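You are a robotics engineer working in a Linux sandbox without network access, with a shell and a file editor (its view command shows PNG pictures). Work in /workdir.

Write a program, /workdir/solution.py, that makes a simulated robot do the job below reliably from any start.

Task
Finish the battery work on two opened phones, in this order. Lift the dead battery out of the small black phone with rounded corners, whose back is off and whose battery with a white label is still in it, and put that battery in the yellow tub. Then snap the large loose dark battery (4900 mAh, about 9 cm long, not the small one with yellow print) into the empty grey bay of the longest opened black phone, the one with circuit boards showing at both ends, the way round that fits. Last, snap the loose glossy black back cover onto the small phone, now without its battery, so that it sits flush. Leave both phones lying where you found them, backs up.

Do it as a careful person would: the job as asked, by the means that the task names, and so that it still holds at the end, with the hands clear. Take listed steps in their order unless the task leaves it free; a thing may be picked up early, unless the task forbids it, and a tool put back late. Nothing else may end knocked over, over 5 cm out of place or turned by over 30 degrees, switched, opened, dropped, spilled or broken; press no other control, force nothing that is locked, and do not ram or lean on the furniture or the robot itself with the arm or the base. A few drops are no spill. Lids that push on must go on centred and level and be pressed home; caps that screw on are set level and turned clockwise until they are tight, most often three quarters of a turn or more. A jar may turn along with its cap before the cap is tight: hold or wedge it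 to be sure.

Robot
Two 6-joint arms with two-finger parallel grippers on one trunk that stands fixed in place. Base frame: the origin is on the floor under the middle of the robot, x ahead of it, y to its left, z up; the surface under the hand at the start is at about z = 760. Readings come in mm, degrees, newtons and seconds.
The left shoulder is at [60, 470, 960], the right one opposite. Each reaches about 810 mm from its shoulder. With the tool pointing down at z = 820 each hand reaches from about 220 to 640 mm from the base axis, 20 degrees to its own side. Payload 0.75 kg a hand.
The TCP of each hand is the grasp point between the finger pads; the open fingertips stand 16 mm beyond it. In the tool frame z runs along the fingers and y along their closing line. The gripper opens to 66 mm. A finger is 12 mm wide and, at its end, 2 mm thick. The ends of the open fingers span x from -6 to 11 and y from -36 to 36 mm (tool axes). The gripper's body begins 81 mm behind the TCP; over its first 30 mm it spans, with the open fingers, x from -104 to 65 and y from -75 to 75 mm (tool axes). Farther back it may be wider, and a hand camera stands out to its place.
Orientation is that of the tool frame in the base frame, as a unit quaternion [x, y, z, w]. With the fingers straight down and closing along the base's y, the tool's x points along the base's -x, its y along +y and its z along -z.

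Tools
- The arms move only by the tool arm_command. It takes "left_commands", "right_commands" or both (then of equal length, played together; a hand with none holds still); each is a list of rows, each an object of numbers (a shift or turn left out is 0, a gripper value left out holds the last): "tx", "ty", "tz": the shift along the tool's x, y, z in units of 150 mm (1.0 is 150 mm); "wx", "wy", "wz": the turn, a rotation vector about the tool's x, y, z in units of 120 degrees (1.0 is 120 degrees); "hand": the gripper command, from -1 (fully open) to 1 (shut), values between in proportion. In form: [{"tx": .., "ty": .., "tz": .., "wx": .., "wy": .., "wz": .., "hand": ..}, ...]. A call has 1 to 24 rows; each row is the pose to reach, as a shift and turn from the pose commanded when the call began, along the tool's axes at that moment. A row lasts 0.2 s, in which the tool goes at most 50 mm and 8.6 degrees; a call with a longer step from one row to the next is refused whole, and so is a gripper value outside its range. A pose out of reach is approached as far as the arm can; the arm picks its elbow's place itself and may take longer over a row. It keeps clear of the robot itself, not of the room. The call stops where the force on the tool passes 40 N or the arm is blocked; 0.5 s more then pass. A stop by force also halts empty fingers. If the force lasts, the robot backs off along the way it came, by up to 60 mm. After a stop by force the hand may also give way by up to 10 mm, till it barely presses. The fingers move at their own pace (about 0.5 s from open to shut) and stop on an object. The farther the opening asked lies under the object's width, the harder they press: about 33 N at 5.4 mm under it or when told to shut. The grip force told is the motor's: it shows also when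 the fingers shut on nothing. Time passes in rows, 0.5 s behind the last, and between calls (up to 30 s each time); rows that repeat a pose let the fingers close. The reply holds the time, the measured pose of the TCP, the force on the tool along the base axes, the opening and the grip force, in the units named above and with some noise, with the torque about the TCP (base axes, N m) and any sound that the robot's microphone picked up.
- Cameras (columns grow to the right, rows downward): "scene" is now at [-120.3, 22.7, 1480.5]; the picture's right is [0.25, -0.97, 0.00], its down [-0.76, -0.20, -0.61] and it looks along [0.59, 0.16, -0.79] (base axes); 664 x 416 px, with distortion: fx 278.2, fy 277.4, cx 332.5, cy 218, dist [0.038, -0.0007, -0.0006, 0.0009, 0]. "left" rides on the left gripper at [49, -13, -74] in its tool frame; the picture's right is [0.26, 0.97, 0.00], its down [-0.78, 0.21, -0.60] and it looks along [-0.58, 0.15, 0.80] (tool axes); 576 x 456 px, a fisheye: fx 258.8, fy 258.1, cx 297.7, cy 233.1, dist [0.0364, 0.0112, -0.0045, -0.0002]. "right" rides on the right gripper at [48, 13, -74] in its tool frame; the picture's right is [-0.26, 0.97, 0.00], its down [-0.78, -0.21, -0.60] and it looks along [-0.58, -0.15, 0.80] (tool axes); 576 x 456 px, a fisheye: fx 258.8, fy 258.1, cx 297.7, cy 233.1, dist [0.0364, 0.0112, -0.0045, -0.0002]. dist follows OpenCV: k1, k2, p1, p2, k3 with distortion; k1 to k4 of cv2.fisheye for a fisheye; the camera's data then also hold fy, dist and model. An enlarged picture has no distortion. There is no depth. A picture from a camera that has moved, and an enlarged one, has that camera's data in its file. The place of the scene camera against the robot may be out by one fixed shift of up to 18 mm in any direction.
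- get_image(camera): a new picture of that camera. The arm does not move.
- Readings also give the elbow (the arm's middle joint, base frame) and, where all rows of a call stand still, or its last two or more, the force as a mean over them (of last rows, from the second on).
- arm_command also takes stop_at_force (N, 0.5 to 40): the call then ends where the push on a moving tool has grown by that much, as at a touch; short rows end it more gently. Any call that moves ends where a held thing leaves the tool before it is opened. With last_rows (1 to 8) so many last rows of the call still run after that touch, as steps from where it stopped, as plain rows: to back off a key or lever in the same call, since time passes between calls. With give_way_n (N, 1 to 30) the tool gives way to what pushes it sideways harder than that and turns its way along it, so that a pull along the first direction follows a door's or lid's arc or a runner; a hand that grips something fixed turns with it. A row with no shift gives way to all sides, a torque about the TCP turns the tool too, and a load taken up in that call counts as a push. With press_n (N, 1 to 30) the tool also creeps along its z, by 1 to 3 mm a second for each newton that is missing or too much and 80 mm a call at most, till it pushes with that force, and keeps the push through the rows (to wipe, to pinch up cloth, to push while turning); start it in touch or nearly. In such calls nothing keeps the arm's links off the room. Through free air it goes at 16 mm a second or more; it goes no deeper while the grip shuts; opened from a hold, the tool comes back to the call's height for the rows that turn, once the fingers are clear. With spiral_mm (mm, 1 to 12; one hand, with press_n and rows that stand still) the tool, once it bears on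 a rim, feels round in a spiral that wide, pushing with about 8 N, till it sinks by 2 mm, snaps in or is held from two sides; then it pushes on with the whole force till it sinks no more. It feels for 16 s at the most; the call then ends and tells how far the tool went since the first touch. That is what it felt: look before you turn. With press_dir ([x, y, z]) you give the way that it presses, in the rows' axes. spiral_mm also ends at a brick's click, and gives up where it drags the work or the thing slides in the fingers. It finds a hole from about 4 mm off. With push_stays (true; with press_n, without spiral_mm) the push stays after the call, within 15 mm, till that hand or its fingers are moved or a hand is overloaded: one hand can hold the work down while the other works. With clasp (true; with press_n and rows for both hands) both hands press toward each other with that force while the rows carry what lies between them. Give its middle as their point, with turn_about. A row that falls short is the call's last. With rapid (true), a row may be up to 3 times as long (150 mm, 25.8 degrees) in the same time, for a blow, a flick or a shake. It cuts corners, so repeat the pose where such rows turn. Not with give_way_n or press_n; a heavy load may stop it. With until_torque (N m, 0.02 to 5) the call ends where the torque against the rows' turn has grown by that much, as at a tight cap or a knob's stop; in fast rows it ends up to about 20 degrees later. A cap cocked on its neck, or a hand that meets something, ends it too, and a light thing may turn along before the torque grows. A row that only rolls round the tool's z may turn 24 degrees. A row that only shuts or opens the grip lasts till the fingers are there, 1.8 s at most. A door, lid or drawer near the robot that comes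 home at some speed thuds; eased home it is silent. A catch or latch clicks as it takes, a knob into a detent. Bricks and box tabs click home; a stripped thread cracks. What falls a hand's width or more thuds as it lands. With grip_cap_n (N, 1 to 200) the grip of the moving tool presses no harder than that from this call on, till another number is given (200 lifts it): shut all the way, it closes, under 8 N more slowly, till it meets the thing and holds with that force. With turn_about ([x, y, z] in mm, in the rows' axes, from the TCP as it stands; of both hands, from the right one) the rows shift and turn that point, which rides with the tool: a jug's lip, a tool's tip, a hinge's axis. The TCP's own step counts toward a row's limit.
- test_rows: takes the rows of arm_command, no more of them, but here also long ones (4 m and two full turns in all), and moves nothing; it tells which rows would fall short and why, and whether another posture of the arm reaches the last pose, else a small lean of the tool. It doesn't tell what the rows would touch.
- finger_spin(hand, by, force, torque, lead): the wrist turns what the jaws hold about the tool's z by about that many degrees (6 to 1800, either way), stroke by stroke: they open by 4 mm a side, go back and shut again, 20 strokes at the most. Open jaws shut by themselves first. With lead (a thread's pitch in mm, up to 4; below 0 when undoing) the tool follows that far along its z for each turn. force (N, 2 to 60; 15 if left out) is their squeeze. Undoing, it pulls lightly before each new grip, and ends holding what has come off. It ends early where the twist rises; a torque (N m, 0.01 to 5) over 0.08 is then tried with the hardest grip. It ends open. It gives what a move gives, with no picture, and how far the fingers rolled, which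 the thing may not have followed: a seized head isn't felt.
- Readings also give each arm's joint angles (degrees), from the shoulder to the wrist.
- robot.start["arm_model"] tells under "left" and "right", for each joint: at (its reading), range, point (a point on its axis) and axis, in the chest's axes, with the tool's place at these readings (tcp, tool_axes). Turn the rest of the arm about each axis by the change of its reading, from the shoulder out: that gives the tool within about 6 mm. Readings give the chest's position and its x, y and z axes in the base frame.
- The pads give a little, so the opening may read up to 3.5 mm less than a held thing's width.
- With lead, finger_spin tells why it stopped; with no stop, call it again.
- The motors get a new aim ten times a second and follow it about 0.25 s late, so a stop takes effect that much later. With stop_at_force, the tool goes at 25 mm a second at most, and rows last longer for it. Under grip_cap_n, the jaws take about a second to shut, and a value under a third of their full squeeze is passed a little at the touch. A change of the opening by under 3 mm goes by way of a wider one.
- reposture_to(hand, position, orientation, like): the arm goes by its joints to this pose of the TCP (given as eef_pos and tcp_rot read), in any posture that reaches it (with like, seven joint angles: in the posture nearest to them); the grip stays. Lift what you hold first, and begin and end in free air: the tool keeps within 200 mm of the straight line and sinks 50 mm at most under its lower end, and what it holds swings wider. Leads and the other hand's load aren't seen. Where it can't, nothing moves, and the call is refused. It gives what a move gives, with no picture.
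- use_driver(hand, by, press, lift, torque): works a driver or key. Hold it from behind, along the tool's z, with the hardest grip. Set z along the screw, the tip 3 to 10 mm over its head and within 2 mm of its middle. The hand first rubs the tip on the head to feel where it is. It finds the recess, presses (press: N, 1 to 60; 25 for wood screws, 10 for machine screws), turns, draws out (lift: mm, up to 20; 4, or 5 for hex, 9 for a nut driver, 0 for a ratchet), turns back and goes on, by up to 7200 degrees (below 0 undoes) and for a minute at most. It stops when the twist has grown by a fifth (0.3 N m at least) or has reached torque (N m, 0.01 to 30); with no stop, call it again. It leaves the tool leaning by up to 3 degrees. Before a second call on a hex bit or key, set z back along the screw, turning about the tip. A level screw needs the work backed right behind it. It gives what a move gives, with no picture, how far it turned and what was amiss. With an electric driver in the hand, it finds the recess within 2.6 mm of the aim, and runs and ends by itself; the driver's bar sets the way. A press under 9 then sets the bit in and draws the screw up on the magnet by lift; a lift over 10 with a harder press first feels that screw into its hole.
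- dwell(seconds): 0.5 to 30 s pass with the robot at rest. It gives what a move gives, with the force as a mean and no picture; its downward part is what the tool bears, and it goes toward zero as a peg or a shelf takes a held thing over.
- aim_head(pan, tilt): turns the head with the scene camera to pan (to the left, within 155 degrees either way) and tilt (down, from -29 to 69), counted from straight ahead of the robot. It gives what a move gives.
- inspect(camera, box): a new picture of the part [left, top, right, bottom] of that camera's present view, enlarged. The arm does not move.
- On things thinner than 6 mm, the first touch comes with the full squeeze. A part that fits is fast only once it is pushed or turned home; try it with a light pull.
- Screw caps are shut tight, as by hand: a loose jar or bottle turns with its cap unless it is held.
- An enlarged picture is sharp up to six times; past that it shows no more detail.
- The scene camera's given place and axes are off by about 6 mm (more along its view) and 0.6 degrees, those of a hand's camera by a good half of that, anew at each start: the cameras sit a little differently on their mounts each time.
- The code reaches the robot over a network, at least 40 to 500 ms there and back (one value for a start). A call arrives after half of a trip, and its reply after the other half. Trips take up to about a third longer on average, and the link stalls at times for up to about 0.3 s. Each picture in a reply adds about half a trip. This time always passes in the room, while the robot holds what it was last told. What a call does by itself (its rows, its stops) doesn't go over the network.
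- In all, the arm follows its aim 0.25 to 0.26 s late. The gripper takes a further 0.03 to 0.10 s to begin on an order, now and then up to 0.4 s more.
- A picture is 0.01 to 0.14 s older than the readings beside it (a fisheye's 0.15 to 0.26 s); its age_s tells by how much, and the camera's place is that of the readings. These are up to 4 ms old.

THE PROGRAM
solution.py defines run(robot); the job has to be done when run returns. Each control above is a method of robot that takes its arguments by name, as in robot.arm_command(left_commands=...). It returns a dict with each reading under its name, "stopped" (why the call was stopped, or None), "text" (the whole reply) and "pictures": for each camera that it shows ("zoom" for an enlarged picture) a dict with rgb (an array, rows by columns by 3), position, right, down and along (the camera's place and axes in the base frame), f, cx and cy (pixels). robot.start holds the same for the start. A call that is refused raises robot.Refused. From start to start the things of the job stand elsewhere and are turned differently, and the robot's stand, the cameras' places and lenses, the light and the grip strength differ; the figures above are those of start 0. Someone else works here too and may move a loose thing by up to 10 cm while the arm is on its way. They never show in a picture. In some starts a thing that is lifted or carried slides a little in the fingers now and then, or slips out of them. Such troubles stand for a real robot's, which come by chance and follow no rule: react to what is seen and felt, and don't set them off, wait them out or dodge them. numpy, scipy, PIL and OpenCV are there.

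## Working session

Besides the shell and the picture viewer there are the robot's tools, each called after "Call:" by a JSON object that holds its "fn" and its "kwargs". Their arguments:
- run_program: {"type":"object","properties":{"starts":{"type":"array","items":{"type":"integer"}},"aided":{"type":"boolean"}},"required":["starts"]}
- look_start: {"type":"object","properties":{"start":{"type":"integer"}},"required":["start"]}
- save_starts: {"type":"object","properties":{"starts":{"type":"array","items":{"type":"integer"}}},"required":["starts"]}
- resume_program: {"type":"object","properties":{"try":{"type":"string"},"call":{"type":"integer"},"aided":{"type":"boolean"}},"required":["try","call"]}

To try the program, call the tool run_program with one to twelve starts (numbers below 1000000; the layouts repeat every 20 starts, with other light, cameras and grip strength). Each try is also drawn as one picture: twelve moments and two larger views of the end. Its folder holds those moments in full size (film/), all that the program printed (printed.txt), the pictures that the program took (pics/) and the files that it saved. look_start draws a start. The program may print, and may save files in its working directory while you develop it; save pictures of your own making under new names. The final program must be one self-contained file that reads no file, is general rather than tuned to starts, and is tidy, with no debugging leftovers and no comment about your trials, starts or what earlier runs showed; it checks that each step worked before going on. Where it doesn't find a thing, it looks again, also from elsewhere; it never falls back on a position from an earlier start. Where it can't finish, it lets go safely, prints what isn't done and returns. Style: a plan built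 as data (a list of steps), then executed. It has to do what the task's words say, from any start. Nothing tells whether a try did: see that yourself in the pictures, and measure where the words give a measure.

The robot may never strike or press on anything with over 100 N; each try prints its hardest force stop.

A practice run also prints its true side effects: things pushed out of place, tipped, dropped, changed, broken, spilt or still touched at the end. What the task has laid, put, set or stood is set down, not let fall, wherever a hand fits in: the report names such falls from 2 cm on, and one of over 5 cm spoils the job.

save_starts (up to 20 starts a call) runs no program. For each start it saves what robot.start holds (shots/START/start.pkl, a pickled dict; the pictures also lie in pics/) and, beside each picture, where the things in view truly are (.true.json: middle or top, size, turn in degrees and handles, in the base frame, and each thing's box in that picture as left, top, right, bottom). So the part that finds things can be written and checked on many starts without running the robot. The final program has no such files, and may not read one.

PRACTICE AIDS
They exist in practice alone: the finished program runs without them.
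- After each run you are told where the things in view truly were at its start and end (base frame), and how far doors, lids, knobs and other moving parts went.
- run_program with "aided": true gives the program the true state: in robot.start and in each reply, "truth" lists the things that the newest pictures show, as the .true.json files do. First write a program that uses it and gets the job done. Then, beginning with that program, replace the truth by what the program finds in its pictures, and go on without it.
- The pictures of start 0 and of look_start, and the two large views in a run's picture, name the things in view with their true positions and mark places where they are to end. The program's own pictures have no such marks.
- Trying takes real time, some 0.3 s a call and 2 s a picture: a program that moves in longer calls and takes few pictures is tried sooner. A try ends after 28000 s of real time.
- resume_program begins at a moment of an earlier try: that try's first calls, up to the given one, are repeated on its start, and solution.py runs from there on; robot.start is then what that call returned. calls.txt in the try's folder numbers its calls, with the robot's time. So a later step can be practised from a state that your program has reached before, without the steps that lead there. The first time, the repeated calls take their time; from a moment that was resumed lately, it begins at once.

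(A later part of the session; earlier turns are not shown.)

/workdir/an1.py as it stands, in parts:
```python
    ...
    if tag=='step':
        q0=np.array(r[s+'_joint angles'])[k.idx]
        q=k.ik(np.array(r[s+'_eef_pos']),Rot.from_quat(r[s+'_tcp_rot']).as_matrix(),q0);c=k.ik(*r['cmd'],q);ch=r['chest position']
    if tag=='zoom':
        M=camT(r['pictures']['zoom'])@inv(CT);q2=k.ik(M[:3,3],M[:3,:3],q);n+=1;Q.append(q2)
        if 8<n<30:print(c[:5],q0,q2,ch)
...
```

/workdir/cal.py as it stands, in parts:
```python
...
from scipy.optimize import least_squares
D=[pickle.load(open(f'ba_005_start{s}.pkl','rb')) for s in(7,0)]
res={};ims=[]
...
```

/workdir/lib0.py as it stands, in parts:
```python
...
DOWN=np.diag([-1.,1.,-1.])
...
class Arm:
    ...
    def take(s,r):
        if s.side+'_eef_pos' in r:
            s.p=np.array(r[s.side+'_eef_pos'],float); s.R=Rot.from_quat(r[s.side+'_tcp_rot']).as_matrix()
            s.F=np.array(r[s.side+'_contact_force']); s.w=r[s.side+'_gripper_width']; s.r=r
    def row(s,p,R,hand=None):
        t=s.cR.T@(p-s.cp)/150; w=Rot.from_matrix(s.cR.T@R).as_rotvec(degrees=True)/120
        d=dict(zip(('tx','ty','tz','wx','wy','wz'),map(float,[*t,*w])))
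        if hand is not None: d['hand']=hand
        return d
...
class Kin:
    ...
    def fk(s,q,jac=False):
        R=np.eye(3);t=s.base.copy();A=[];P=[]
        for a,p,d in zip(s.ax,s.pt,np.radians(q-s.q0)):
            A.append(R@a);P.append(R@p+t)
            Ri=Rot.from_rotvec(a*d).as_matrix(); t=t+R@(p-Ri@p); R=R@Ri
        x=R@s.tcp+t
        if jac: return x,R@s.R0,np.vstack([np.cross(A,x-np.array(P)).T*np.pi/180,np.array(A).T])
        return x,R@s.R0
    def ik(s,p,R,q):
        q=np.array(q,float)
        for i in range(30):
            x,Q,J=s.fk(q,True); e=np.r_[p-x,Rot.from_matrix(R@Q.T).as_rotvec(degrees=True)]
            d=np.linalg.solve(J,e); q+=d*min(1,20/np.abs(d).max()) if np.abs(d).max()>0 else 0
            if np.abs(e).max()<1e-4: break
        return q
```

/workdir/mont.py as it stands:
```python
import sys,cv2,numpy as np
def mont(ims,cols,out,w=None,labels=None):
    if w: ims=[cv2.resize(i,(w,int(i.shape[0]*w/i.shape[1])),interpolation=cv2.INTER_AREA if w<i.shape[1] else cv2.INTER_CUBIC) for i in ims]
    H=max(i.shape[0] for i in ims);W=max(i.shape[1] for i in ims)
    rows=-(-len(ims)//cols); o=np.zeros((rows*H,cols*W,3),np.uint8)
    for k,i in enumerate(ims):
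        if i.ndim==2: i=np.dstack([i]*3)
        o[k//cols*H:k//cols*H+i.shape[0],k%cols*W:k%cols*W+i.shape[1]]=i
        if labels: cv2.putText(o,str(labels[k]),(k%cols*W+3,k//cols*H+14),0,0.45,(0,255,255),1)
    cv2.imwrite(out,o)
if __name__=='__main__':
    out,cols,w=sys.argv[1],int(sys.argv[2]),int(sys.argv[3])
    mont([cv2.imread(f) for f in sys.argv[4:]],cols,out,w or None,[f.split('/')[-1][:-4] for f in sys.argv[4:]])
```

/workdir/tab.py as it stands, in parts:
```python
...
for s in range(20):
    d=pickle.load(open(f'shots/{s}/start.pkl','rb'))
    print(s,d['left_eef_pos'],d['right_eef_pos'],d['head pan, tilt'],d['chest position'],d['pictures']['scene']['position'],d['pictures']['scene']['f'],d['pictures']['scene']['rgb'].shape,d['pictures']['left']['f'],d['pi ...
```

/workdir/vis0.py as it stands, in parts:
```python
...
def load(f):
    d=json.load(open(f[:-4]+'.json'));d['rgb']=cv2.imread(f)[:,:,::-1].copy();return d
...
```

View /workdir/v/a.png

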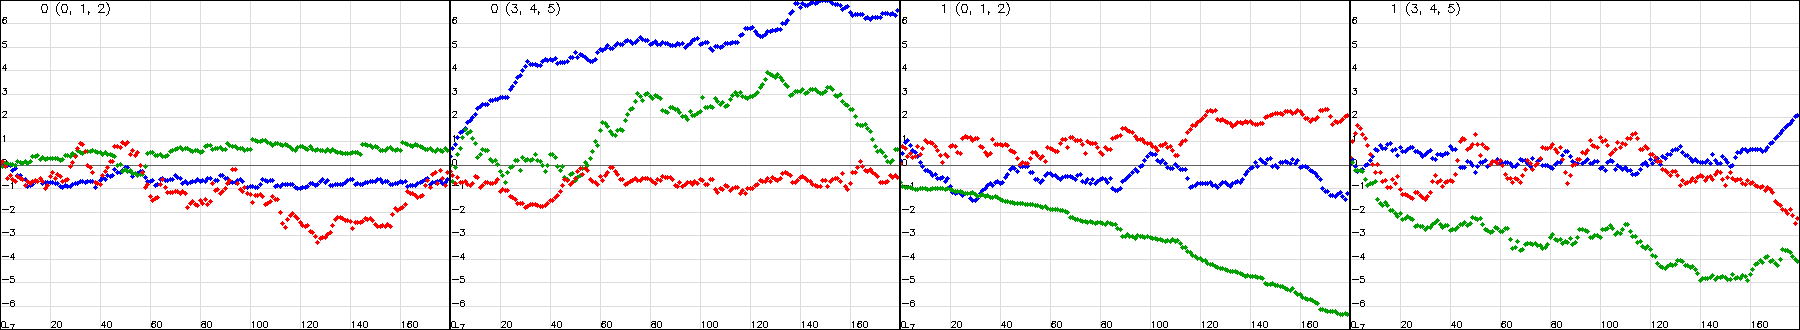

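```bash
cd /workdir; cat > solution.py <<'E'
import sys; sys.path.insert(0,'/workdir')
from vis0 import *
def run(robot):
    side='left';A=Arm(robot,side);K=Kin(robot.start,side)
    rq=lambda:K.ik(A.p,A.R,np.array(A.r[side+'_joint angles'])[K.idx])
    r=robot.reposture_to(hand='left',position=[460,150,860],orientation=[0,1,0,0]);A.take(r);print(r['text'][-200:],r['time_s'])
    A.cp=np.array([460,150,860.]);A.cR=DOWN;qc=K.ik(A.cp,A.cR,rq());print(qc-rq())
    for i in range(4):A.take(robot.dwell(seconds=2));print('dwell',qc-rq())
    def cmd(qs):
        P=[K.fk(q) for q in qs];r=robot.arm_command(left_commands=[A.row(*x) for x in P]);A.cp,A.cR=P[-1];A.take(r)
    for sg in(1,-1,-1,1):
        qc=qc+sg*np.array([1,3,2,1,1.5,1]);cmd([qc]);print(sg,qc-rq(),A.F)
        for i in range(2):A.take(robot.dwell(seconds=1.5));print('  dwell',qc-rq())
    amp=np.array([.5,2.2,1.2,.4,.8,.6])
    for k in range(3):
        cmd([qc+amp*(-1)**(i//2+k)*(1-(i//2)/7) for i in range(14)]+[qc]);print('dither',qc-rq(),A.F)
    for k in range(4):
        for i in range(5):A.take(robot.arm_command(left_commands=[dict(wz=.0004,ty=.0004)]))
        print('tiny',A.p,qc-rq())
    print(robot.test_rows(left_commands=[dict(tx=-5.)])['text'])
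E
```

```text
(no output)
```

Call:
{"fn": "run_program", "kwargs": {"starts": [0], "aided": true}}

```text
start 0: the program crashed; ended at 34 s after 18 calls; force stops 0; side effects: none; picture: runs/007_start0/film.png
truly, at the start (base frame, mm): black smartphone middle [460.0, 150.0, 762.0], turned -90.0 degrees; old phone battery middle [448.0, 150.0, 766.0], turned -90.0 degrees; yellow dead cell tub middle [420.0, 10.0, 790.0], turned -90.0 degrees; opened smartphone middle [461.0, -190.0, 764.0], turned -157.0 degrees; large phone battery middle [310.0, -150.0, 762.0], turned 0.0 degrees; black back cover middle [320.0, 170.0, 763.0], turned 0.0 degrees; white phone frame middle [627.0, -219.0, 764.0], turned -63.0 degrees; steel screw tray middle [575.0, 220.0, 766.0], turned -86.0 degrees; white tablet middle [689.0, -24.0, 773.0], turned -95.0 degrees; black tablet middle [702.0, -34.0, 764.0], turned -93.0 degrees
truly, at the end (base frame, mm): black smartphone middle [460.0, 150.0, 762.0], turned -90.0 degrees; old phone battery middle [448.0, 150.0, 766.0], turned -90.0 degrees; yellow dead cell tub middle [420.0, 10.0, 790.0], turned -90.0 degrees; opened smartphone middle [461.0, -190.0, 764.0], turned -157.0 degrees; steel screw tray middle [575.0, 220.0, 766.0], turned -86.0 degrees; black back cover middle [320.0, 170.0, 763.0], turned 0.0 degrees; large phone battery middle [310.0, -150.0, 762.0], turned 0.0 degrees; white tablet middle [689.0, -24.0, 773.0], turned -95.0 degrees; red socket switch middle [600.0, 403.0, 798.0], turned to -12.0 degrees (shut -12.0, open 12.0); black tablet middle [702.0, -34.0, 764.0], turned -93.0 degrees; purple wire middle [824.0, 156.0, 762.0]; stripped donor phone middle [800.0, 300.0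, 763.0], turned -15.0 degrees; white phone frame middle [627.0, -219.0, 764.0], turned -63.0 degrees
truly, parts that move: red socket switch turns from -12 (shut) to 12 (open) degrees: -12 at the start, -12 to -12 on the way, -12 at the end
 24.2, 0.0, 66.7, 0.1, 89.8, 53.3]
right_elbow: [166.0, -326.9, 1209.1]
chest position: [-0.1, -0.1, 960.0]
chest axes: [[1.0, 0.0, 0.0], [0.0, 1.0, 0.0], [0.0, 0.0, 1.0]]
head pan, tilt: [14.7, 52.1] 1.5
[-0.09 -0.16 -0.86 -0.29 -0.23 -0.1 ]
dwell [-0.05 -0.42 -0.53 -0.14 -0.12 -0.12]
dwell [-0.07 -0.48 -0.45 -0.06 -0.05 -0.17]
dwell [-0.05 -0.47 -0.5  -0.06 -0.02 -0.15]
dwell [-0.05 -0.5  -0.49 -0.06 -0.   -0.14]
1 [-0.11  0.29 -0.63  0.2   0.58 -0.27] [1.6 0.3 3.8]
  dwell [-0.16  0.15 -0.78  0.13  0.63 -0.29]
  dwell [-0.13  0.1  -0.86  0.06  0.66 -0.23]
-1 [-0.07 -2.73 -1.   -0.33 -0.13  0.05] [ 0.5 -0.8 -6.6]
  dwell [-0.07 -2.66 -0.75 -0.19 -0.11 -0.  ]
  dwell [ 0.02 -2.62 -0.62 -0.37 -0.15  0.27]
-1 [ 0.2  -2.65 -0.86 -0.51 -0.31  0.49] [ 1.3 -1.1 -6.3]
  dwell [ 0.22 -2.62 -0.63 -0.39 -0.23  0.48]
  dwell [ 0.24 -2.51 -0.58 -0.42 -0.22  0.51]
1 [ 0.24  0.02 -0.24 -0.04  0.54  0.26] [ 2.  -0.7  3.2]
  dwell [ 0.14 -0.27 -0.45 -0.04  0.31  0.27]
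  dwell [ 0.11 -0.36 -0.36 -0.02  0.15  0.23]
Traceback (most recent call last):
  File "solution.py", line 16, in run
    cmd([qc+amp*(-1)**(i//2+k)*(1-(i//2)/7) for i in range(14)]+[qc]);print('dither',qc-rq(),A.F)
    ~~~^^^^^^^^^^^^^^^^^^^^^^^^^^^^^^^^^^^^^^^^^^^^^^^^^^^^^^^^^^^^^^
  File "solution.py", line 10, in cmd
    P=[K.fk(q) for q in qs];r=robot.arm_command(left_commands=[A.row(*x) for x in P]);A.cp,A.cR=P[-1];A.take(r)
                              ~~~~~~~~~~~~~~~~~^^^^^^^^^^^^^^^^^^^^^^^^^^^^^^^^^^^^^^
Refused: row 3 steps farther than a row can; nothing moved
```

```bash
cd /workdir; head -14 runs/007_start0/printed.txt
```

```text
 24.2, 0.0, 66.7, 0.1, 89.8, 53.3]
right_elbow: [166.0, -326.9, 1209.1]
chest position: [-0.1, -0.1, 960.0]
chest axes: [[1.0, 0.0, 0.0], [0.0, 1.0, 0.0], [0.0, 0.0, 1.0]]
head pan, tilt: [14.7, 52.1] 1.5
[-0.09 -0.16 -0.86 -0.29 -0.23 -0.1 ]
dwell [-0.05 -0.42 -0.53 -0.14 -0.12 -0.12]
dwell [-0.07 -0.48 -0.45 -0.06 -0.05 -0.17]
dwell [-0.05 -0.47 -0.5  -0.06 -0.02 -0.15]
dwell [-0.05 -0.5  -0.49 -0.06 -0.   -0.14]
1 [-0.11  0.29 -0.63  0.2   0.58 -0.27] [1.6 0.3 3.8]
  dwell [-0.16  0.15 -0.78  0.13  0.63 -0.29]
  dwell [-0.13  0.1  -0.86  0.06  0.66 -0.23]
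-1 [-0.07 -2.73 -1.   -0.33 -0.13  0.05] [ 0.5 -0.8 -6.6]
```

```bash
cd /workdir; cat > solution.py <<'E'
import sys; sys.path.insert(0,'/workdir')
from vis0 import *
def run(robot):
    sys.stdout=open('out.txt','w',1)
    side='left';A=Arm(robot,side);K=Kin(robot.start,side)
    def show(t,r):
        A.take(r);print(t,r['time_s'],A.p,Rot.from_matrix(A.R@DOWN).as_rotvec(degrees=True).round(1),np.array(A.r[side+'_joint angles'])[K.idx])
    show('rep',robot.reposture_to(hand='left',position=[460,150,860],orientation=[0,1,0,0]))
    for i in range(5):show('dwell',robot.dwell(seconds=.5))
    show('dwell',robot.dwell(seconds=8))
    for i in range(5):show('zero',robot.arm_command(left_commands=[dict(tx=0)]))
    for i in range(10):show('tiny',robot.arm_command(left_commands=[dict(wz=.0004,ty=.0004)]))
    for i in range(8):show('y5',robot.arm_command(left_commands=[dict(ty=(-1)**i*5/150)]))
    for i in range(8):show('x5',robot.arm_command(left_commands=[dict(tx=(-1)**i*5/150)]))
    for i in range(8):show('x5slow',robot.arm_command(left_commands=[dict(tx=(-1)**i*min(k,5)/150) for k in range(1,9)]))
    for i in range(4):show('dwell',robot.dwell(seconds=.5))
    print(robot.test_rows(left_commands=[dict(tx=-5.)])['text'])
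E
```

```text
(no output)
```

Call:
{"fn": "run_program", "kwargs": {"starts": [0], "aided": true}}

```text
start 0: the program ran to its end; ended at 69 s after 51 calls; force stops 0; side effects: none; picture: runs/008_start0/film.png
truly, at the start (base frame, mm): black smartphone middle [460.0, 150.0, 762.0], turned -90.0 degrees; old phone battery middle [448.0, 150.0, 766.0], turned -90.0 degrees; yellow dead cell tub middle [420.0, 10.0, 790.0], turned -90.0 degrees; opened smartphone middle [461.0, -190.0, 764.0], turned -157.0 degrees; large phone battery middle [310.0, -150.0, 762.0], turned 0.0 degrees; black back cover middle [320.0, 170.0, 763.0], turned 0.0 degrees; white phone frame middle [627.0, -219.0, 764.0], turned -63.0 degrees; steel screw tray middle [575.0, 220.0, 766.0], turned -86.0 degrees; white tablet middle [689.0, -24.0, 773.0], turned -95.0 degrees; black tablet middle [702.0, -34.0, 764.0], turned -93.0 degrees
truly, at the end (base frame, mm): black smartphone middle [460.0, 150.0, 762.0], turned -90.0 degrees; old phone battery middle [448.0, 150.0, 766.0], turned -90.0 degrees; yellow dead cell tub middle [420.0, 10.0, 790.0], turned -90.0 degrees; opened smartphone middle [461.0, -190.0, 764.0], turned -157.0 degrees; black back cover middle [320.0, 170.0, 763.0], turned 0.0 degrees; steel screw tray middle [575.0, 220.0, 766.0], turned -86.0 degrees; large phone battery middle [310.0, -150.0, 762.0], turned 0.0 degrees; white tablet middle [689.0, -24.0, 773.0], turned -95.0 degrees; red socket switch middle [600.0, 403.0, 798.0], turned to -12.0 degrees (shut -12.0, open 12.0); black tablet middle [702.0, -34.0, 764.0], turned -93.0 degrees; purple wire middle [824.0, 156.0, 762.0]; stripped donor phone middle [800.0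, 300.0, 763.0], turned -15.0 degrees; white phone frame middle [627.0, -219.0, 764.0], turned -63.0 degrees
truly, parts that move: red socket switch turns from -12 (shut) to 12 (open) degrees: -12 at the start, -12 to -12 on the way, -12 at the end
```

```bash
cd /workdir; cat runs/008_start0/out.txt
```

```text
rep 1.5 [454.4 152.3 854.6] [0.6 1.1 0.1] [38.7 37.6 73.2  0.2 70.4 38.7]
dwell 2.8 [455.6 152.2 853.8] [0.6 0.9 0.1] [38.7 37.8 73.1  0.1 70.2 38.7]
dwell 4.0 [455.9 152.  853.9] [0.6 0.9 0.1] [38.7 37.8 73.1  0.1 70.2 38.7]
dwell 5.2 [456.1 151.9 853.9] [0.6 0.8 0.1] [38.7 37.8 73.   0.1 70.2 38.7]
dwell 6.4 [456.3 151.7 854.1] [0.6 0.8 0.1] [38.7 37.9 73.   0.1 70.2 38.7]
dwell 7.7 [456.5 151.6 854. ] [0.6 0.8 0.1] [38.7 37.9 72.9  0.1 70.2 38.7]
dwell 16.4 [457.  151.6 853.1] [0.5 0.7 0.1] [38.7 38.  72.8  0.1 70.1 38.7]
zero 17.3 [457.1 151.6 853. ] [0.5 0.7 0.1] [38.7 38.  72.8  0.1 70.1 38.7]
zero 18.2 [457.1 151.6 853. ] [0.5 0.7 0.1] [38.7 38.  72.8  0.1 70.1 38.7]
zero 19.2 [457.1 151.6 852.9] [0.5 0.7 0.1] [38.7 38.1 72.8  0.1 70.1 38.7]
zero 20.1 [457.2 151.6 852.8] [0.5 0.7 0.1] [38.7 38.1 72.8  0.1 70.1 38.7]
zero 21.0 [457.2 151.6 852.7] [0.5 0.7 0.1] [38.7 38.1 72.8  0.1 70.1 38.7]
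tiny 22.0 [457.2 151.6 852.6] [0.5 0.7 0.1] [38.7 38.1 72.8  0.1 70.1 38.7]
tiny 22.9 [457.3 151.6 852.8] [0.5 0.7 0.1] [38.7 38.1 72.8  0.1 70.1 38.7]
tiny 23.8 [457.3 151.6 852.8] [0.5 0.7 0.1] [38.7 38.1 72.8  0.1 70.1 38.7]
tiny 24.8 [457.3 151.7 852.7] [0.6 0.8 0.1] [38.7 38.1 72.8  0.1 70.1 38.7]
tiny 25.7 [457.4 151.7 852.6] [0.6 0.8 0.1] [38.7 38.1 72.8  0.1 70.1 38.7]
tiny 26.6 [457.4 151.8 852.5] [0.6 0.8 0.1] [38.7 38.1 72.8  0.1 70.1 38.7]
tiny 27.5 [457.3 151.9 852.3] [0.6 0.8 0.1] [38.7 38.2 72.8  0.1 70.1 38.7]
tiny 28.5 [457.2 151.6 852.2] [ 0.5  0.8 -0.3] [38.7 38.2 72.8  0.2 70.  38.2]
tiny 29.4 [457.3 151.8 852. ] [ 0.5  0.8 -0.3] [38.6 38.2 72.8  0.2 70.  38.1]
tiny 30.3 [457.6 152.3 851.6] [ 0.5  0.9 -0.3] [38.5 38.2 72.8  0.2 70.  38. ]
y5 31.3 [456.7 156.4 847.7] [ 0.8  1.3 -0.5] [38.2 38.2 73.7  0.2 69.6 37.7]
y5 32.2 [457.1 156.2 848.2] [ 0.8  1.1 -0.5] [38.3 38.2 73.5  0.1 69.7 37.8]
y5 33.1 [457.  156.6 848.1] [ 0.8  1.1 -0.3] [38.2 38.2 73.6  0.1 69.7 37.8]
y5 34.1 [456.7 156.  848.3] [ 0.8  1.3 -0.3] [38.3 38.2 73.5  0.1 69.7 37.9]
y5 35.0 [456.6 157.4 846.9] [ 0.9  1.3 -0.3] [38.2 38.2 73.8  0.1 69.6 37.8]
y5 35.9 [456.4 155.7 848.1] [ 0.8  1.1 -0.5] [38.4 38.2 73.5  0.1 69.7 37.9]
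y5 36.9 [456.9 156.1 848.2] [ 0.8  1.1 -0.3] [38.3 38.2 73.5  0.1 69.7 37.9]
y5 37.8 [457.2 156.4 848.3] [ 0.8  1.1 -0.3] [38.3 38.2 73.5  0.1 69.7 37.8]
x5 38.8 [454.3 155.  846.9] [ 0.9  1.3 -0.5] [38.6 38.2 73.9  0.1 69.6 38.1]
x5 39.7 [455.9 153.  849.5] [ 0.7  1.  -0.3] [38.6 38.2 73.3  0.1 69.8 38.2]
x5 40.6 [454.  153.7 847.7] [ 0.9  1.3 -0.5] [38.7 38.2 73.7  0.1 69.7 38.2]
x5 41.6 [454.8 153.1 848.6] [ 0.8  1.1 -0.5] [38.7 38.2 73.5  0.1 69.8 38.2]
x5 42.5 [453.4 153.3 847.3] [ 0.9  1.3 -0.5] [38.8 38.2 73.7  0.1 69.7 38.3]
x5 43.4 [455.1 152.7 849.3] [ 0.8  1.1 -0.3] [38.7 38.2 73.3  0.1 69.9 38.3]
x5 44.4 [452.8 154.4 846.2] [ 1.   1.4 -0.5] [38.7 38.2 74.   0.1 69.6 38.3]
x5 45.3 [454.  153.6 847.4] [ 0.9  1.1 -0.5] [38.7 38.2 73.7  0.1 69.6 38.3]
x5slow 47.6 [453.  153.8 847. ] [ 1.   1.3 -0.3] [38.8 38.2 73.8  0.1 69.7 38.3]
x5slow 50.0 [455.6 152.6 849.3] [ 0.7  1.  -0.3] [38.7 38.2 73.3  0.1 69.8 38.3]
x5slow 52.3 [453.9 154.  847.6] [ 0.9  1.3 -0.3] [38.7 38.2 73.8  0.1 69.6 38.3]
x5slow 54.6 [455.6 153.6 849.1] [ 0.8  1.1 -0.3] [38.6 38.2 73.4  0.1 69.8 38.2]
x5slow 57.0 [453.5 154.5 846.6] [ 1.   1.3 -0.5] [38.7 38.2 73.9  0.1 69.6 38.2]
x5slow 59.3 [455.  152.9 848.5] [ 0.8  1.  -0.5] [38.7 38.2 73.5  0.1 69.7 38.2]
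x5slow 61.6 [453.5 153.8 847.1] [ 1.   1.3 -0.5] [38.8 38.2 73.8  0.1 69.7 38.3]
x5slow 64.0 [454.6 152.7 849. ] [ 0.8  1.1 -0.5] [38.8 38.2 73.4  0.1 69.8 38.3]
dwell 65.2 [454.9 152.6 849.2] [ 0.8  1.  -0.5] [38.8 38.2 73.3  0.1 69.8 38.3]
dwell 66.4 [455.1 152.5 849.4] [ 0.8  1.  -0.5] [38.8 38.2 73.3  0.1 69.8 38.3]
dwell 67.7 [455.5 152.3 849.4] [ 0.7  1.  -0.5] [38.8 38.2 73.3  0.1 69.8 38.3]
dwell 68.9 [455.7 152.3 849.6] [ 0.7  1.  -0.5] [38.7 38.2 73.2  0.1 69.8 38.3]
left hand would fall short: row 1 (row 1: joint 2 at its end (1 is at the shoulder); short by 646.0 mm and 0.0 degrees; no clear posture reaches the last pose from here)
```

```bash
cd /workdir; mkdir -p src; cat > src/a_head.py <<'E'
"""Battery work on two opened phones."""
from dataclasses import dataclass
from itertools import product

import cv2
import numpy as np
from numpy.linalg import inv, norm
from scipy import fft
from scipy.spatial.transform import Rotation

TABLE_Z = 760.0


class Trouble(Exception):
    """A step did not go as planned."""


# ---------------------------------------------------------------- poses (4 x 4, mm, degrees)

def pose(position=(0, 0, 0), turn=(0, 0, 0)):
    """The pose with this position and rotation vector."""
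    matrix = np.eye(4)
    matrix[:3, :3] = Rotation.from_rotvec(turn, degrees=True).as_matrix()
    matrix[:3, 3] = position
    return matrix


def flat(x, y, z, yaw):
    return pose((x, y, z), (0, 0, yaw))


def turn_of(matrix):
    return Rotation.from_matrix(matrix[:3, :3]).as_rotvec(degrees=True)


def yaw_of(matrix):
    return np.degrees(np.arctan2(matrix[1, 0], matrix[0, 0]))


def moved(matrix, step):
    """A pose shifted by step[:3] and turned on the spot by step[3:], both in the outer axes."""
    result = pose(turn=step[3:]) @ matrix
    result[:3, 3] = matrix[:3, 3] + step[:3]
    return result


def raised(matrix, height):
    return pose((0, 0, height)) @ matrix


def gap(goal, now):
    """The step that moved() needs to bring now to goal."""
    return np.r_[goal[:3, 3] - now[:3, 3], turn_of(goal[:3, :3] @ now[:3, :3].T)]


def carry(matrix, points):
    return points @ matrix[:3, :3].T + matrix[:3, 3]


def unit(vectors):
    return vectors / (norm(vectors, axis=-1, keepdims=True) + 1e-12)


E
cat > src/b_vision.py <<'E'
# ---------------------------------------------------------------- pictures

def blur(image, sigma):
    return cv2.GaussianBlur(image, (0, 0), sigma)


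def sample(image, pixels):
    pixels = np.clip(pixels, -1e4, 1e4).astype(np.float32)
    return cv2.remap(image, pixels[..., 0], pixels[..., 1], cv2.INTER_LINEAR, borderMode=cv2.BORDER_REPLICATE)


class View:
    """An enlarged picture. `told` is the camera's pose as read, `pose` the best estimate of the true one."""

    def __init__(self, picture):
        self.rgb = blur(np.asarray(picture["rgb"], np.float32).clip(0), 0.6)
        self.f = picture["f"]
        self.centre = np.array([picture["cx"], picture["cy"]]) - 0.5
        axes = np.array([picture["right"], picture["down"], picture["along"]]).T
        self.told = self.pose = pose(picture["position"], turn_of(axes))
        self.open = np.zeros(self.rgb.shape[:2], np.uint8)
        self.open[4:-4, 4:-4] = 1

    def project(self, points):
        local = carry(inv(self.pose), points)
        return self.f * local[..., :2] / np.maximum(local[..., 2:], 1.0) + self.centre

    def shows(self, pixels):
        index = np.clip(np.round(pixels), 0, np.array(self.open.shape[::-1]) - 1).astype(int)
        return self.open[index[..., 1], index[..., 0]] > 0

    def hide(self, corners):
        """Marks what lies behind the solid with these corners as not seen."""
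        cv2.fillConvexPoly(self.open, cv2.convexHull(np.round(self.project(corners)).astype(np.int32)), 0)


def stitch(tiles):
    """One picture from overlapping enlarged pictures of a camera that stood still."""
    f = np.mean([tile["f"] for tile in tiles])
    corners = [(np.array([(0, 0), tile["rgb"].shape[1::-1]]) - (tile["cx"] - 0.5, tile["cy"] - 0.5)) * f / tile["f"]
               for tile in tiles]
    low, high = np.min(corners, axis=(0, 1)), np.max(corners, axis=(0, 1))
    size = tuple(int(v) for v in high - low)
    total, weight = np.zeros((*size[::-1], 3), np.float32), np.zeros(size[::-1], np.float32)
    for tile, corner in zip(tiles, corners):
        warp = np.c_[np.eye(2) * f / tile["f"], corner[0] - low]
        ramps = [np.minimum(np.arange(n), np.arange(n)[::-1]).clip(2, 30) - 2 for n in tile["rgb"].shape[:2]]
        share = cv2.warpAffine(np.outer(*ramps).astype(np.float32), warp, size)
        image = cv2.warpAffine(tile["rgb"].astype(np.float32), warp, size, flags=cv2.INTER_CUBIC)
        both = (share > 0) & (weight > 0)
        if both.any():
            image *= np.median((total[both].sum(1) / weight[both] + 1) / (image[both].sum(1) + 1))
        total += image * share[..., None]
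        weight += share
    rgb = total / np.maximum(weight, 1e-6)[..., None]
    return dict(tiles[0], f=f, cx=0.5 - low[0], cy=0.5 - low[1], rgb=rgb)


# ---------------------------------------------------------------- edge models

LIGHTER, DARKER, EITHER = 1, -1, 0      # the inside of an outline against its outside


def outline(x, y, z, width, length, corner, shade, bulge=0.0, spacing=1.5):
    """Points round a level rounded rectangle, as rows of place (3), direction (3), shade and bulge.

    The bulge is the radius of a rounded side, whose silhouette depends on the line of sight.
    """
    points, normals = [], []
    for side in range(4):
        out = np.round([np.cos(side * np.pi / 2), np.sin(side * np.pi / 2)])
        along = np.array([-out[1], out[0]])
        reach, half = np.roll([width / 2, length / 2], side)
        half -= corner
        count = int(np.ceil(2 * half / spacing - 0.8))
        for share in (np.arange(count) + 0.5) / max(count, 1):
            points.append(out * reach + along * half * (2 * share - 1))
            normals.append(out)
        count = int(corner * np.pi / 2 / spacing)
        for angle in (np.arange(count) + 0.5) / max(count, 1) * np.pi / 2:
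            normals.append(out * np.cos(angle) + along * np.sin(angle))
            points.append(out * (reach - corner) + along * half + normals[-1] * corner)
    return np.array([(x + p[0], y + p[1], z, -n[1], n[0], 0, shade, bulge) for p, n in zip(points, normals)])


def edge_points(view, edges, at):
    """Places and directions of a model's edges as this view sees them."""
    points, directions = carry(at, edges[:, :3]), edges[:, 3:6] @ at[:3, :3].T
    grazing = unit(np.cross(points - view.pose[:3, 3], directions))
    return points + edges[:, 7:] * (grazing - np.cross(directions, at[:3, 2])), directions


def match_edges(view, edges, at, reach):
    """Looks up to `reach` pixels across each model edge for an edge in the picture.

    Gives the points, the pixels per mm of their shifts, the misses in pixels, the weights and which are in view.
    """
    points, directions = edge_points(view, edges, at)
    pixels = view.project(points)
    along = unit(view.project(points + 0.1 * directions) - pixels)
    across = np.c_[-along[:, 1], along[:, 0]]
    offsets = np.arange(-reach - 1, reach + 1.01, 0.5)
    line = pixels[:, None] + across[:, None] * offsets[:, None]
    profile = np.mean([sample(view.rgb, line + along[:, None] * side) for side in (-1.5, 0, 1.5)], axis=0)
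    fall = (profile[:, :-2] - profile[:, 2:]) / np.sqrt(profile.mean(axis=(1, 2), keepdims=True) + 10)
    fall = np.where(edges[:, 6:7] == EITHER, np.sqrt((fall ** 2).mean(2)), fall.mean(2) * edges[:, 6:7])
    before, here, after, offsets = fall[:, :-2], fall[:, 1:-1], fall[:, 2:], offsets[2:-2]
    merit = ((here >= before) & (here > after)) * np.sqrt(here.clip(0)) * np.exp(-0.7 * (offsets / reach) ** 2)
    best = np.arange(len(points)), merit.argmax(1)
    before, here, after = before[best], here[best], after[best]
    miss = offsets[best[1]] + (0.25 * (before - after) / np.minimum(before - 2 * here + after, -1e-6)).clip(-1, 1)
    seen = view.shows(line[:, 0]) & view.shows(line[:, -1])
    weight = (seen & (merit[best] > 0)) * here ** 4 / (here ** 4 + 0.2 ** 4)
    gain = np.stack([((view.project(points + 0.1 * axis) - pixels) * across).sum(1) * 10 for axis in np.eye(3)], 1)
    return points, gain, miss, weight, seen


def pose_gain(points, gain, centre):
    """Pixels per mm and degree of a step of the whole model about `centre`."""
    return np.c_[gain, np.radians(np.cross(points - centre, gain))]


def robust_step(gain, miss, weight, width, stiffness, strain=0.0):
    """The step that best explains the misses, ignoring those far beyond `width`, against springs to the guess."""
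    step = np.zeros(gain.shape[1])
    for scale in (3, 2, 1, 1):
        trust = weight / (1 + ((miss - gain @ step) / (width * scale)) ** 2) ** 2
        step = np.linalg.solve((gain.T * trust) @ gain + np.diag(stiffness),
                               gain.T @ (trust * miss) - stiffness * strain)
    return step


LYING = np.array([30, 30, 1e-3, 1e-3, 1e-3, 30])      # how far a guess may be out, in mm and degrees


def agreement(view, edges, at):
    """The share of a model's edges in view that the picture bears out."""
    _, _, miss, weight, seen = match_edges(view, edges, at, 3)
    return (weight * (np.abs(miss) < 0.9)).sum() / max(seen.sum(), 0.4 * len(edges))


def fit(view, edges, guess, play=LYING, reaches=(6, 4, 2.5, 2)):
    """The pose near `guess` that lays a model's edges on the picture's, and how well they agree."""
    at = guess
    for reach in reaches:
        points, gain, miss, weight, _ = match_edges(view, edges, at, reach)
        at = moved(at, robust_step(pose_gain(points, gain, at[:3, 3]), miss, weight, reach / 3,
                                   1 / np.square(play), gap(at, guess)))
    return at, agreement(view, edges, at)


def search(view, edges, area, floor=TABLE_Z, cell=1.25):
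    """Looks for a model lying anywhere in area (x from, x to, y from, y to), turned any way."""
    level = edges[:, 2].mean()
    x, y = np.mgrid[area[0]:area[1]:cell, area[2]:area[3]:cell]
    pixels = view.project(np.dstack([x, y, np.full(x.shape, floor + level)]))
    top = sample(np.sqrt(blur(view.rgb.mean(2), 0.8) + 10), pixels)
    slope = (np.gradient(top, axis=0) + 1j * np.gradient(top, axis=1)) * view.shows(pixels)
    size = np.abs(slope) + 1e-9
    strength = size ** 2 / (size ** 2 + 0.1 ** 2 + blur(size, 3) ** 2)
    shape = [fft.next_fast_len(n + 40) for n in top.shape]
    soft = np.exp(-2 * np.pi ** 2 * np.add.outer(fft.fftfreq(shape[0]) ** 2, fft.fftfreq(shape[1]) ** 2) * 0.7)
    spectra = [(fft.fft2(strength * (slope / size) ** n, shape) * soft).astype(np.complex64) for n in (1, 2)]
    sight = np.array([x.mean(), y.mean(), floor]) - view.pose[:3, 3]
    best, best_yaw = np.zeros(top.shape, np.float32), np.zeros(top.shape)
    for yaw in range(0, 360, 3):
        turn = flat(0, 0, -level, yaw)
        points, inward = carry(turn, edges[:, :3]), edges[:, 3:6] @ turn[:3, :3].T @ (1j, -1, 0)
        cells = tuple((np.round((points[:, :2] - points[:, 2:] * sight[:2] / sight[2]) / cell).astype(int) % shape).T)
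        total = 0
        for spectrum, value in zip(spectra, (2 * inward * edges[:, 6], inward ** 2 * (edges[:, 6] == EITHER))):
            stamp = np.zeros(shape, np.complex64)
            np.add.at(stamp, cells, value)
            total = total + spectrum * fft.fft2(stamp).conj()
        score = fft.ifft2(total).real[:top.shape[0], :top.shape[1]]
        best_yaw[score > best] = yaw
        best = np.maximum(best, score)
    peaks = best * (best == cv2.dilate(best, np.ones((5, 5))))
    fits = [fit(view, edges, flat(x.flat[i], y.flat[i], floor, best_yaw.flat[i]))
            for i in np.argsort(-peaks, axis=None)[:8]]
    return max(fits, key=lambda found: found[1])


E
cat > cal2.py <<'E'
import pickle,sys
exec(open('src/a_head.py').read()+open('src/b_vision.py').read())
np.set_printoptions(precision=2,suppress=True,linewidth=200)
res=pickle.load(open('cal.pkl','rb'));SC=[1.010,1.0235]
D=[pickle.load(open(f'ba_005_start{s}.pkl','rb')) for s in(7,0)]
def mk(p,C,s):
    v=View(dict(p,cx=p['cx']+.5,cy=p['cy']+.5));v.pose=C.copy();v.pose[:3,3]=(C[:3,3]-[0,0,760])/s+[0,0,760];return v
MOD={'black smartphone':[(0,0,2,56,121,12,0,2),(8,30,4.2,20,16,1,1,0),(0,-7.9,8.4,24,10,0,1,0),(0,-33,8.4,41,6,0,1,0)],
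'black back cover':[(0,0,1.6,56.5,121,12,0,1),(-15,45.3,6,10.5,12,3.9,1,0),(-15.1,45.3,6,6,6,3,-1,0),(6.4,46.3,6,17,1.1,0,1,0)],
'large phone battery':[(0,0,4.4,62,88,2.6,0,0),(-11.1,-38,4.7,10.6,12,0,1,0),(3,-10,4.4,9.5,9.5,4.75,1,0),(-25,-13,4.4,5.3,5.3,2.65,1,0),(15.1,28,4.4,5.6,5.6,1,1,0)],
'opened smartphone':[(0,0,7.6,74.2,163.3,9.4,0,0),(0,0,7.5,69.8,158.9,7.5,0,0),(-2,-11,3,62.7,88.6,2.7,1,0),(-14,72,7.6,15.2,8.2,2.2,1,0),(-24,39,7.3,12,6,.5,1,0),(3,61,7.3,11.2,12.2,2.8,1,0),(3,40,7.2,7.1,11.2,2.2,1,0),(-5,39,7.2,3.8,9.2,1.5,1,0),(20,36,6.6,11,4.1,.5,1,0),(-21,-66,7.1,17.1,13.1,2.3,1,0),(-3,-71,7.5,10.1,8.2,1.7,1,0),(0,-68.1,5.1,65.1,19,3.3,1,0)]}
for name,loops in MOD.items():
    par=np.array(loops,float);V=[]
    for d in(0,1):
        vs=[(mk(p,C,SC[d]),t[0]) for n,p,C,t in D[d][2] if n==name and t];V+=[(d,v) for v,t in vs if t['centre']==vs[-1][1]['centre']]
        if not(d==1 and name[0]=='o'):V+=[(d,mk(D[d][0],D[d][1],SC[d]))]*2
    at=[flat(*res[name][0][d,:2]/SC[d],760,res[name][0][d,2]) for d in(0,1)]
    for R in(3,2.5,2,2,2):
        es=[outline(*l) for l in par];E=np.vstack(es);gid=np.concatenate([[k]*len(e) for k,e in enumerate(es)]);Js=[];ms=[];ws=[]
        for d,v in V:
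            pts,g,m,w,_=match_edges(v,E,at[d],R);J=np.zeros((len(E),6+8*len(par)));J[:,3*d:3*d+3]=pose_gain(pts,g,at[d][:3,3])[:,[0,1,5]]
            gl=g@at[d][:3,:3];N=np.c_[E[:,4],-E[:,3]];sg=np.sign(N.round(6));E2=E.copy();E2[:,7]+=1
            loc=np.c_[gl,gl[:,:2]*sg/2,((N-sg)*gl[:,:2]).sum(1),0*m,((edge_points(v,E2,at[d])[0]-pts)*g).sum(1)*(gid==0)]
            for k in range(len(par)):J[gid==k,6+8*k:14+8*k]=loc[gid==k]
            Js.append(J);ms.append(m);ws.append(w)
        st=np.full(J.shape[1],.3);st[6:8]=1e6
        x=robust_step(np.vstack(Js),np.concatenate(ms),np.concatenate(ws),R/3,st);par+=x[6:].reshape(-1,8);par[:,5]=np.minimum(par[:,5],par[:,3:5].min(1)/2)
        at=[moved(at[d],np.array([*x[3*d:3*d+2],0,0,0,x[3*d+2]])) for d in(0,1)]
    print(name,[(a[:2,3],round(yaw_of(a),2)) for a in at],np.array([agreement(v,E,at[d]) for d,v in V]))
    for k,l in enumerate(par):print('  ',l,np.median(np.abs(np.array(ms)[:,gid==k])).round(2))
for side in('left','right'):
    o=[]
    for s in range(20):
        r=pickle.load(open(f'shots/{s}/start.pkl','rb'));t=pose(r[side+'_eef_pos'],Rotation.from_quat(r[side+'_tcp_rot']).as_rotvec(degrees=True));o.append(gap(inv(t)@View(r['pictures'][side]).told,np.eye(4)))
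    print(np.mean(o,0),np.std(o,0))
E
python3 cal2.py
```

```text
black smartphone [(array([404.03, 100.49]), np.float64(-89.81)), (array([445.81, 149.94]), np.float64(-89.63))] [1.   0.98 0.97 1.   0.98 0.96 0.97 0.95 0.97 0.98 0.98 1.   1.   0.97 1.   0.99 0.99 0.97 0.94 0.98 0.97 0.97]
   [ -0.     0.     3.62  55.2  120.1   11.91   0.    -0.15] 0.15
   [ 8.1  30.07  4.13 20.26 16.25  1.65  1.    0.  ] 0.14
   [ 0.06 -7.96  8.46 24.21 10.23  0.    1.    0.  ] 0.16
   [  0.03 -32.97   8.48  40.96   6.2    0.     1.     0.  ] 0.15
black back cover [(array([263.68, 119.76]), np.float64(0.24)), (array([305.37, 168.64]), np.float64(0.44))] [0.74 0.86 0.74 0.93 0.83 0.62 0.68 0.63 0.63 0.87 0.87 0.95 0.92 0.79 0.93 0.93 0.71 0.6  0.59 0.65 0.89 0.89]
   [ -0.    -0.     0.89  56.11 120.99  12.07   0.     3.57] 0.32
   [-14.83  45.33   5.99  10.68  12.22   3.88   1.     0.  ] 0.17
   [-15.03  45.35   6.07   5.87   5.89   2.93  -1.     0.  ] 0.16
   [ 6.4  46.35  5.97 17.    1.13  0.    1.    0.  ] 0.18
large phone battery [(array([ 254.83, -200.02]), np.float64(0.18)), (array([ 297.76, -151.15]), np.float64(0.38))] [1.   1.   0.98 1.   1.   1.   0.98 1.   1.   1.   1.   1.   1.   0.99 1.   1.   1.   1.   1.   1.   1.   1.  ]
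   [-0.    0.    4.48 62.22 88.31  2.76  0.   -0.25] 0.08
   [-11.14 -38.05   4.64  10.85  12.28   0.     1.     0.  ] 0.14
   [ 3.03 -9.99  4.44  9.54  9.54  4.77  1.    0.  ] 0.06
   [-25.   -12.99   4.42   5.3    5.32   2.64   1.     0.  ] 0.09
   [15.15 28.01  4.43  5.73  5.71  2.02  1.    0.  ] 0.1
opened smartphone [(array([ 343.09, -302.8 ]), np.float64(13.54)), (array([ 430.57, -287.03]), np.float64(-153.72))] [0.95 0.97 0.92 0.97 0.93 0.91 0.97 0.98 0.93 0.84 0.84 0.69 0.72 0.59 0.88 0.93 0.96 0.91]
   [ -0.     0.     7.59  74.18 163.27   9.43   0.     0.18] 0.11
   [  0.    -0.02   7.5   69.85 158.87   7.45   0.     0.  ] 0.13
   [ -1.96 -11.03   2.9   62.85  88.68   2.71   1.     0.  ] 0.17
   [-13.97  72.01   7.46  15.27   8.31   2.24   1.     0.  ] 0.24
   [-24.    39.03   7.45  12.17   6.24   0.5    1.     0.  ] 0.18
   [ 3.03 60.99  7.25 11.26 12.35  2.87  1.    0.  ] 0.2
   [ 3.03 40.01  7.23  7.24 11.35  2.26  1.    0.  ] 0.14
   [-4.98 38.97  7.27  3.86  9.15  1.56  1.    0.  ] 0.16
   [20.08 36.02  6.67 11.13  4.22  0.5   1.    0.  ] 0.15
   [-20.97 -66.02   7.06  17.23  13.26   2.29   1.     0.  ] 0.09
   [ -2.98 -71.03   7.48  10.2    8.29   1.59   1.     0.  ] 0.16
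   [  0.05 -68.11   5.02  65.16  19.12   3.3    1.     0.  ] 0.21
[ 48.53 -12.95 -73.86 -31.17 -23.97  72.45] [0.47 0.41 0.35 0.06 0.05 0.06]
[ 48.6   13.16 -73.7  -25.68 -33.41 100.8 ] [0.74 0.71 0.14 0.07 0.06 0.06]
```

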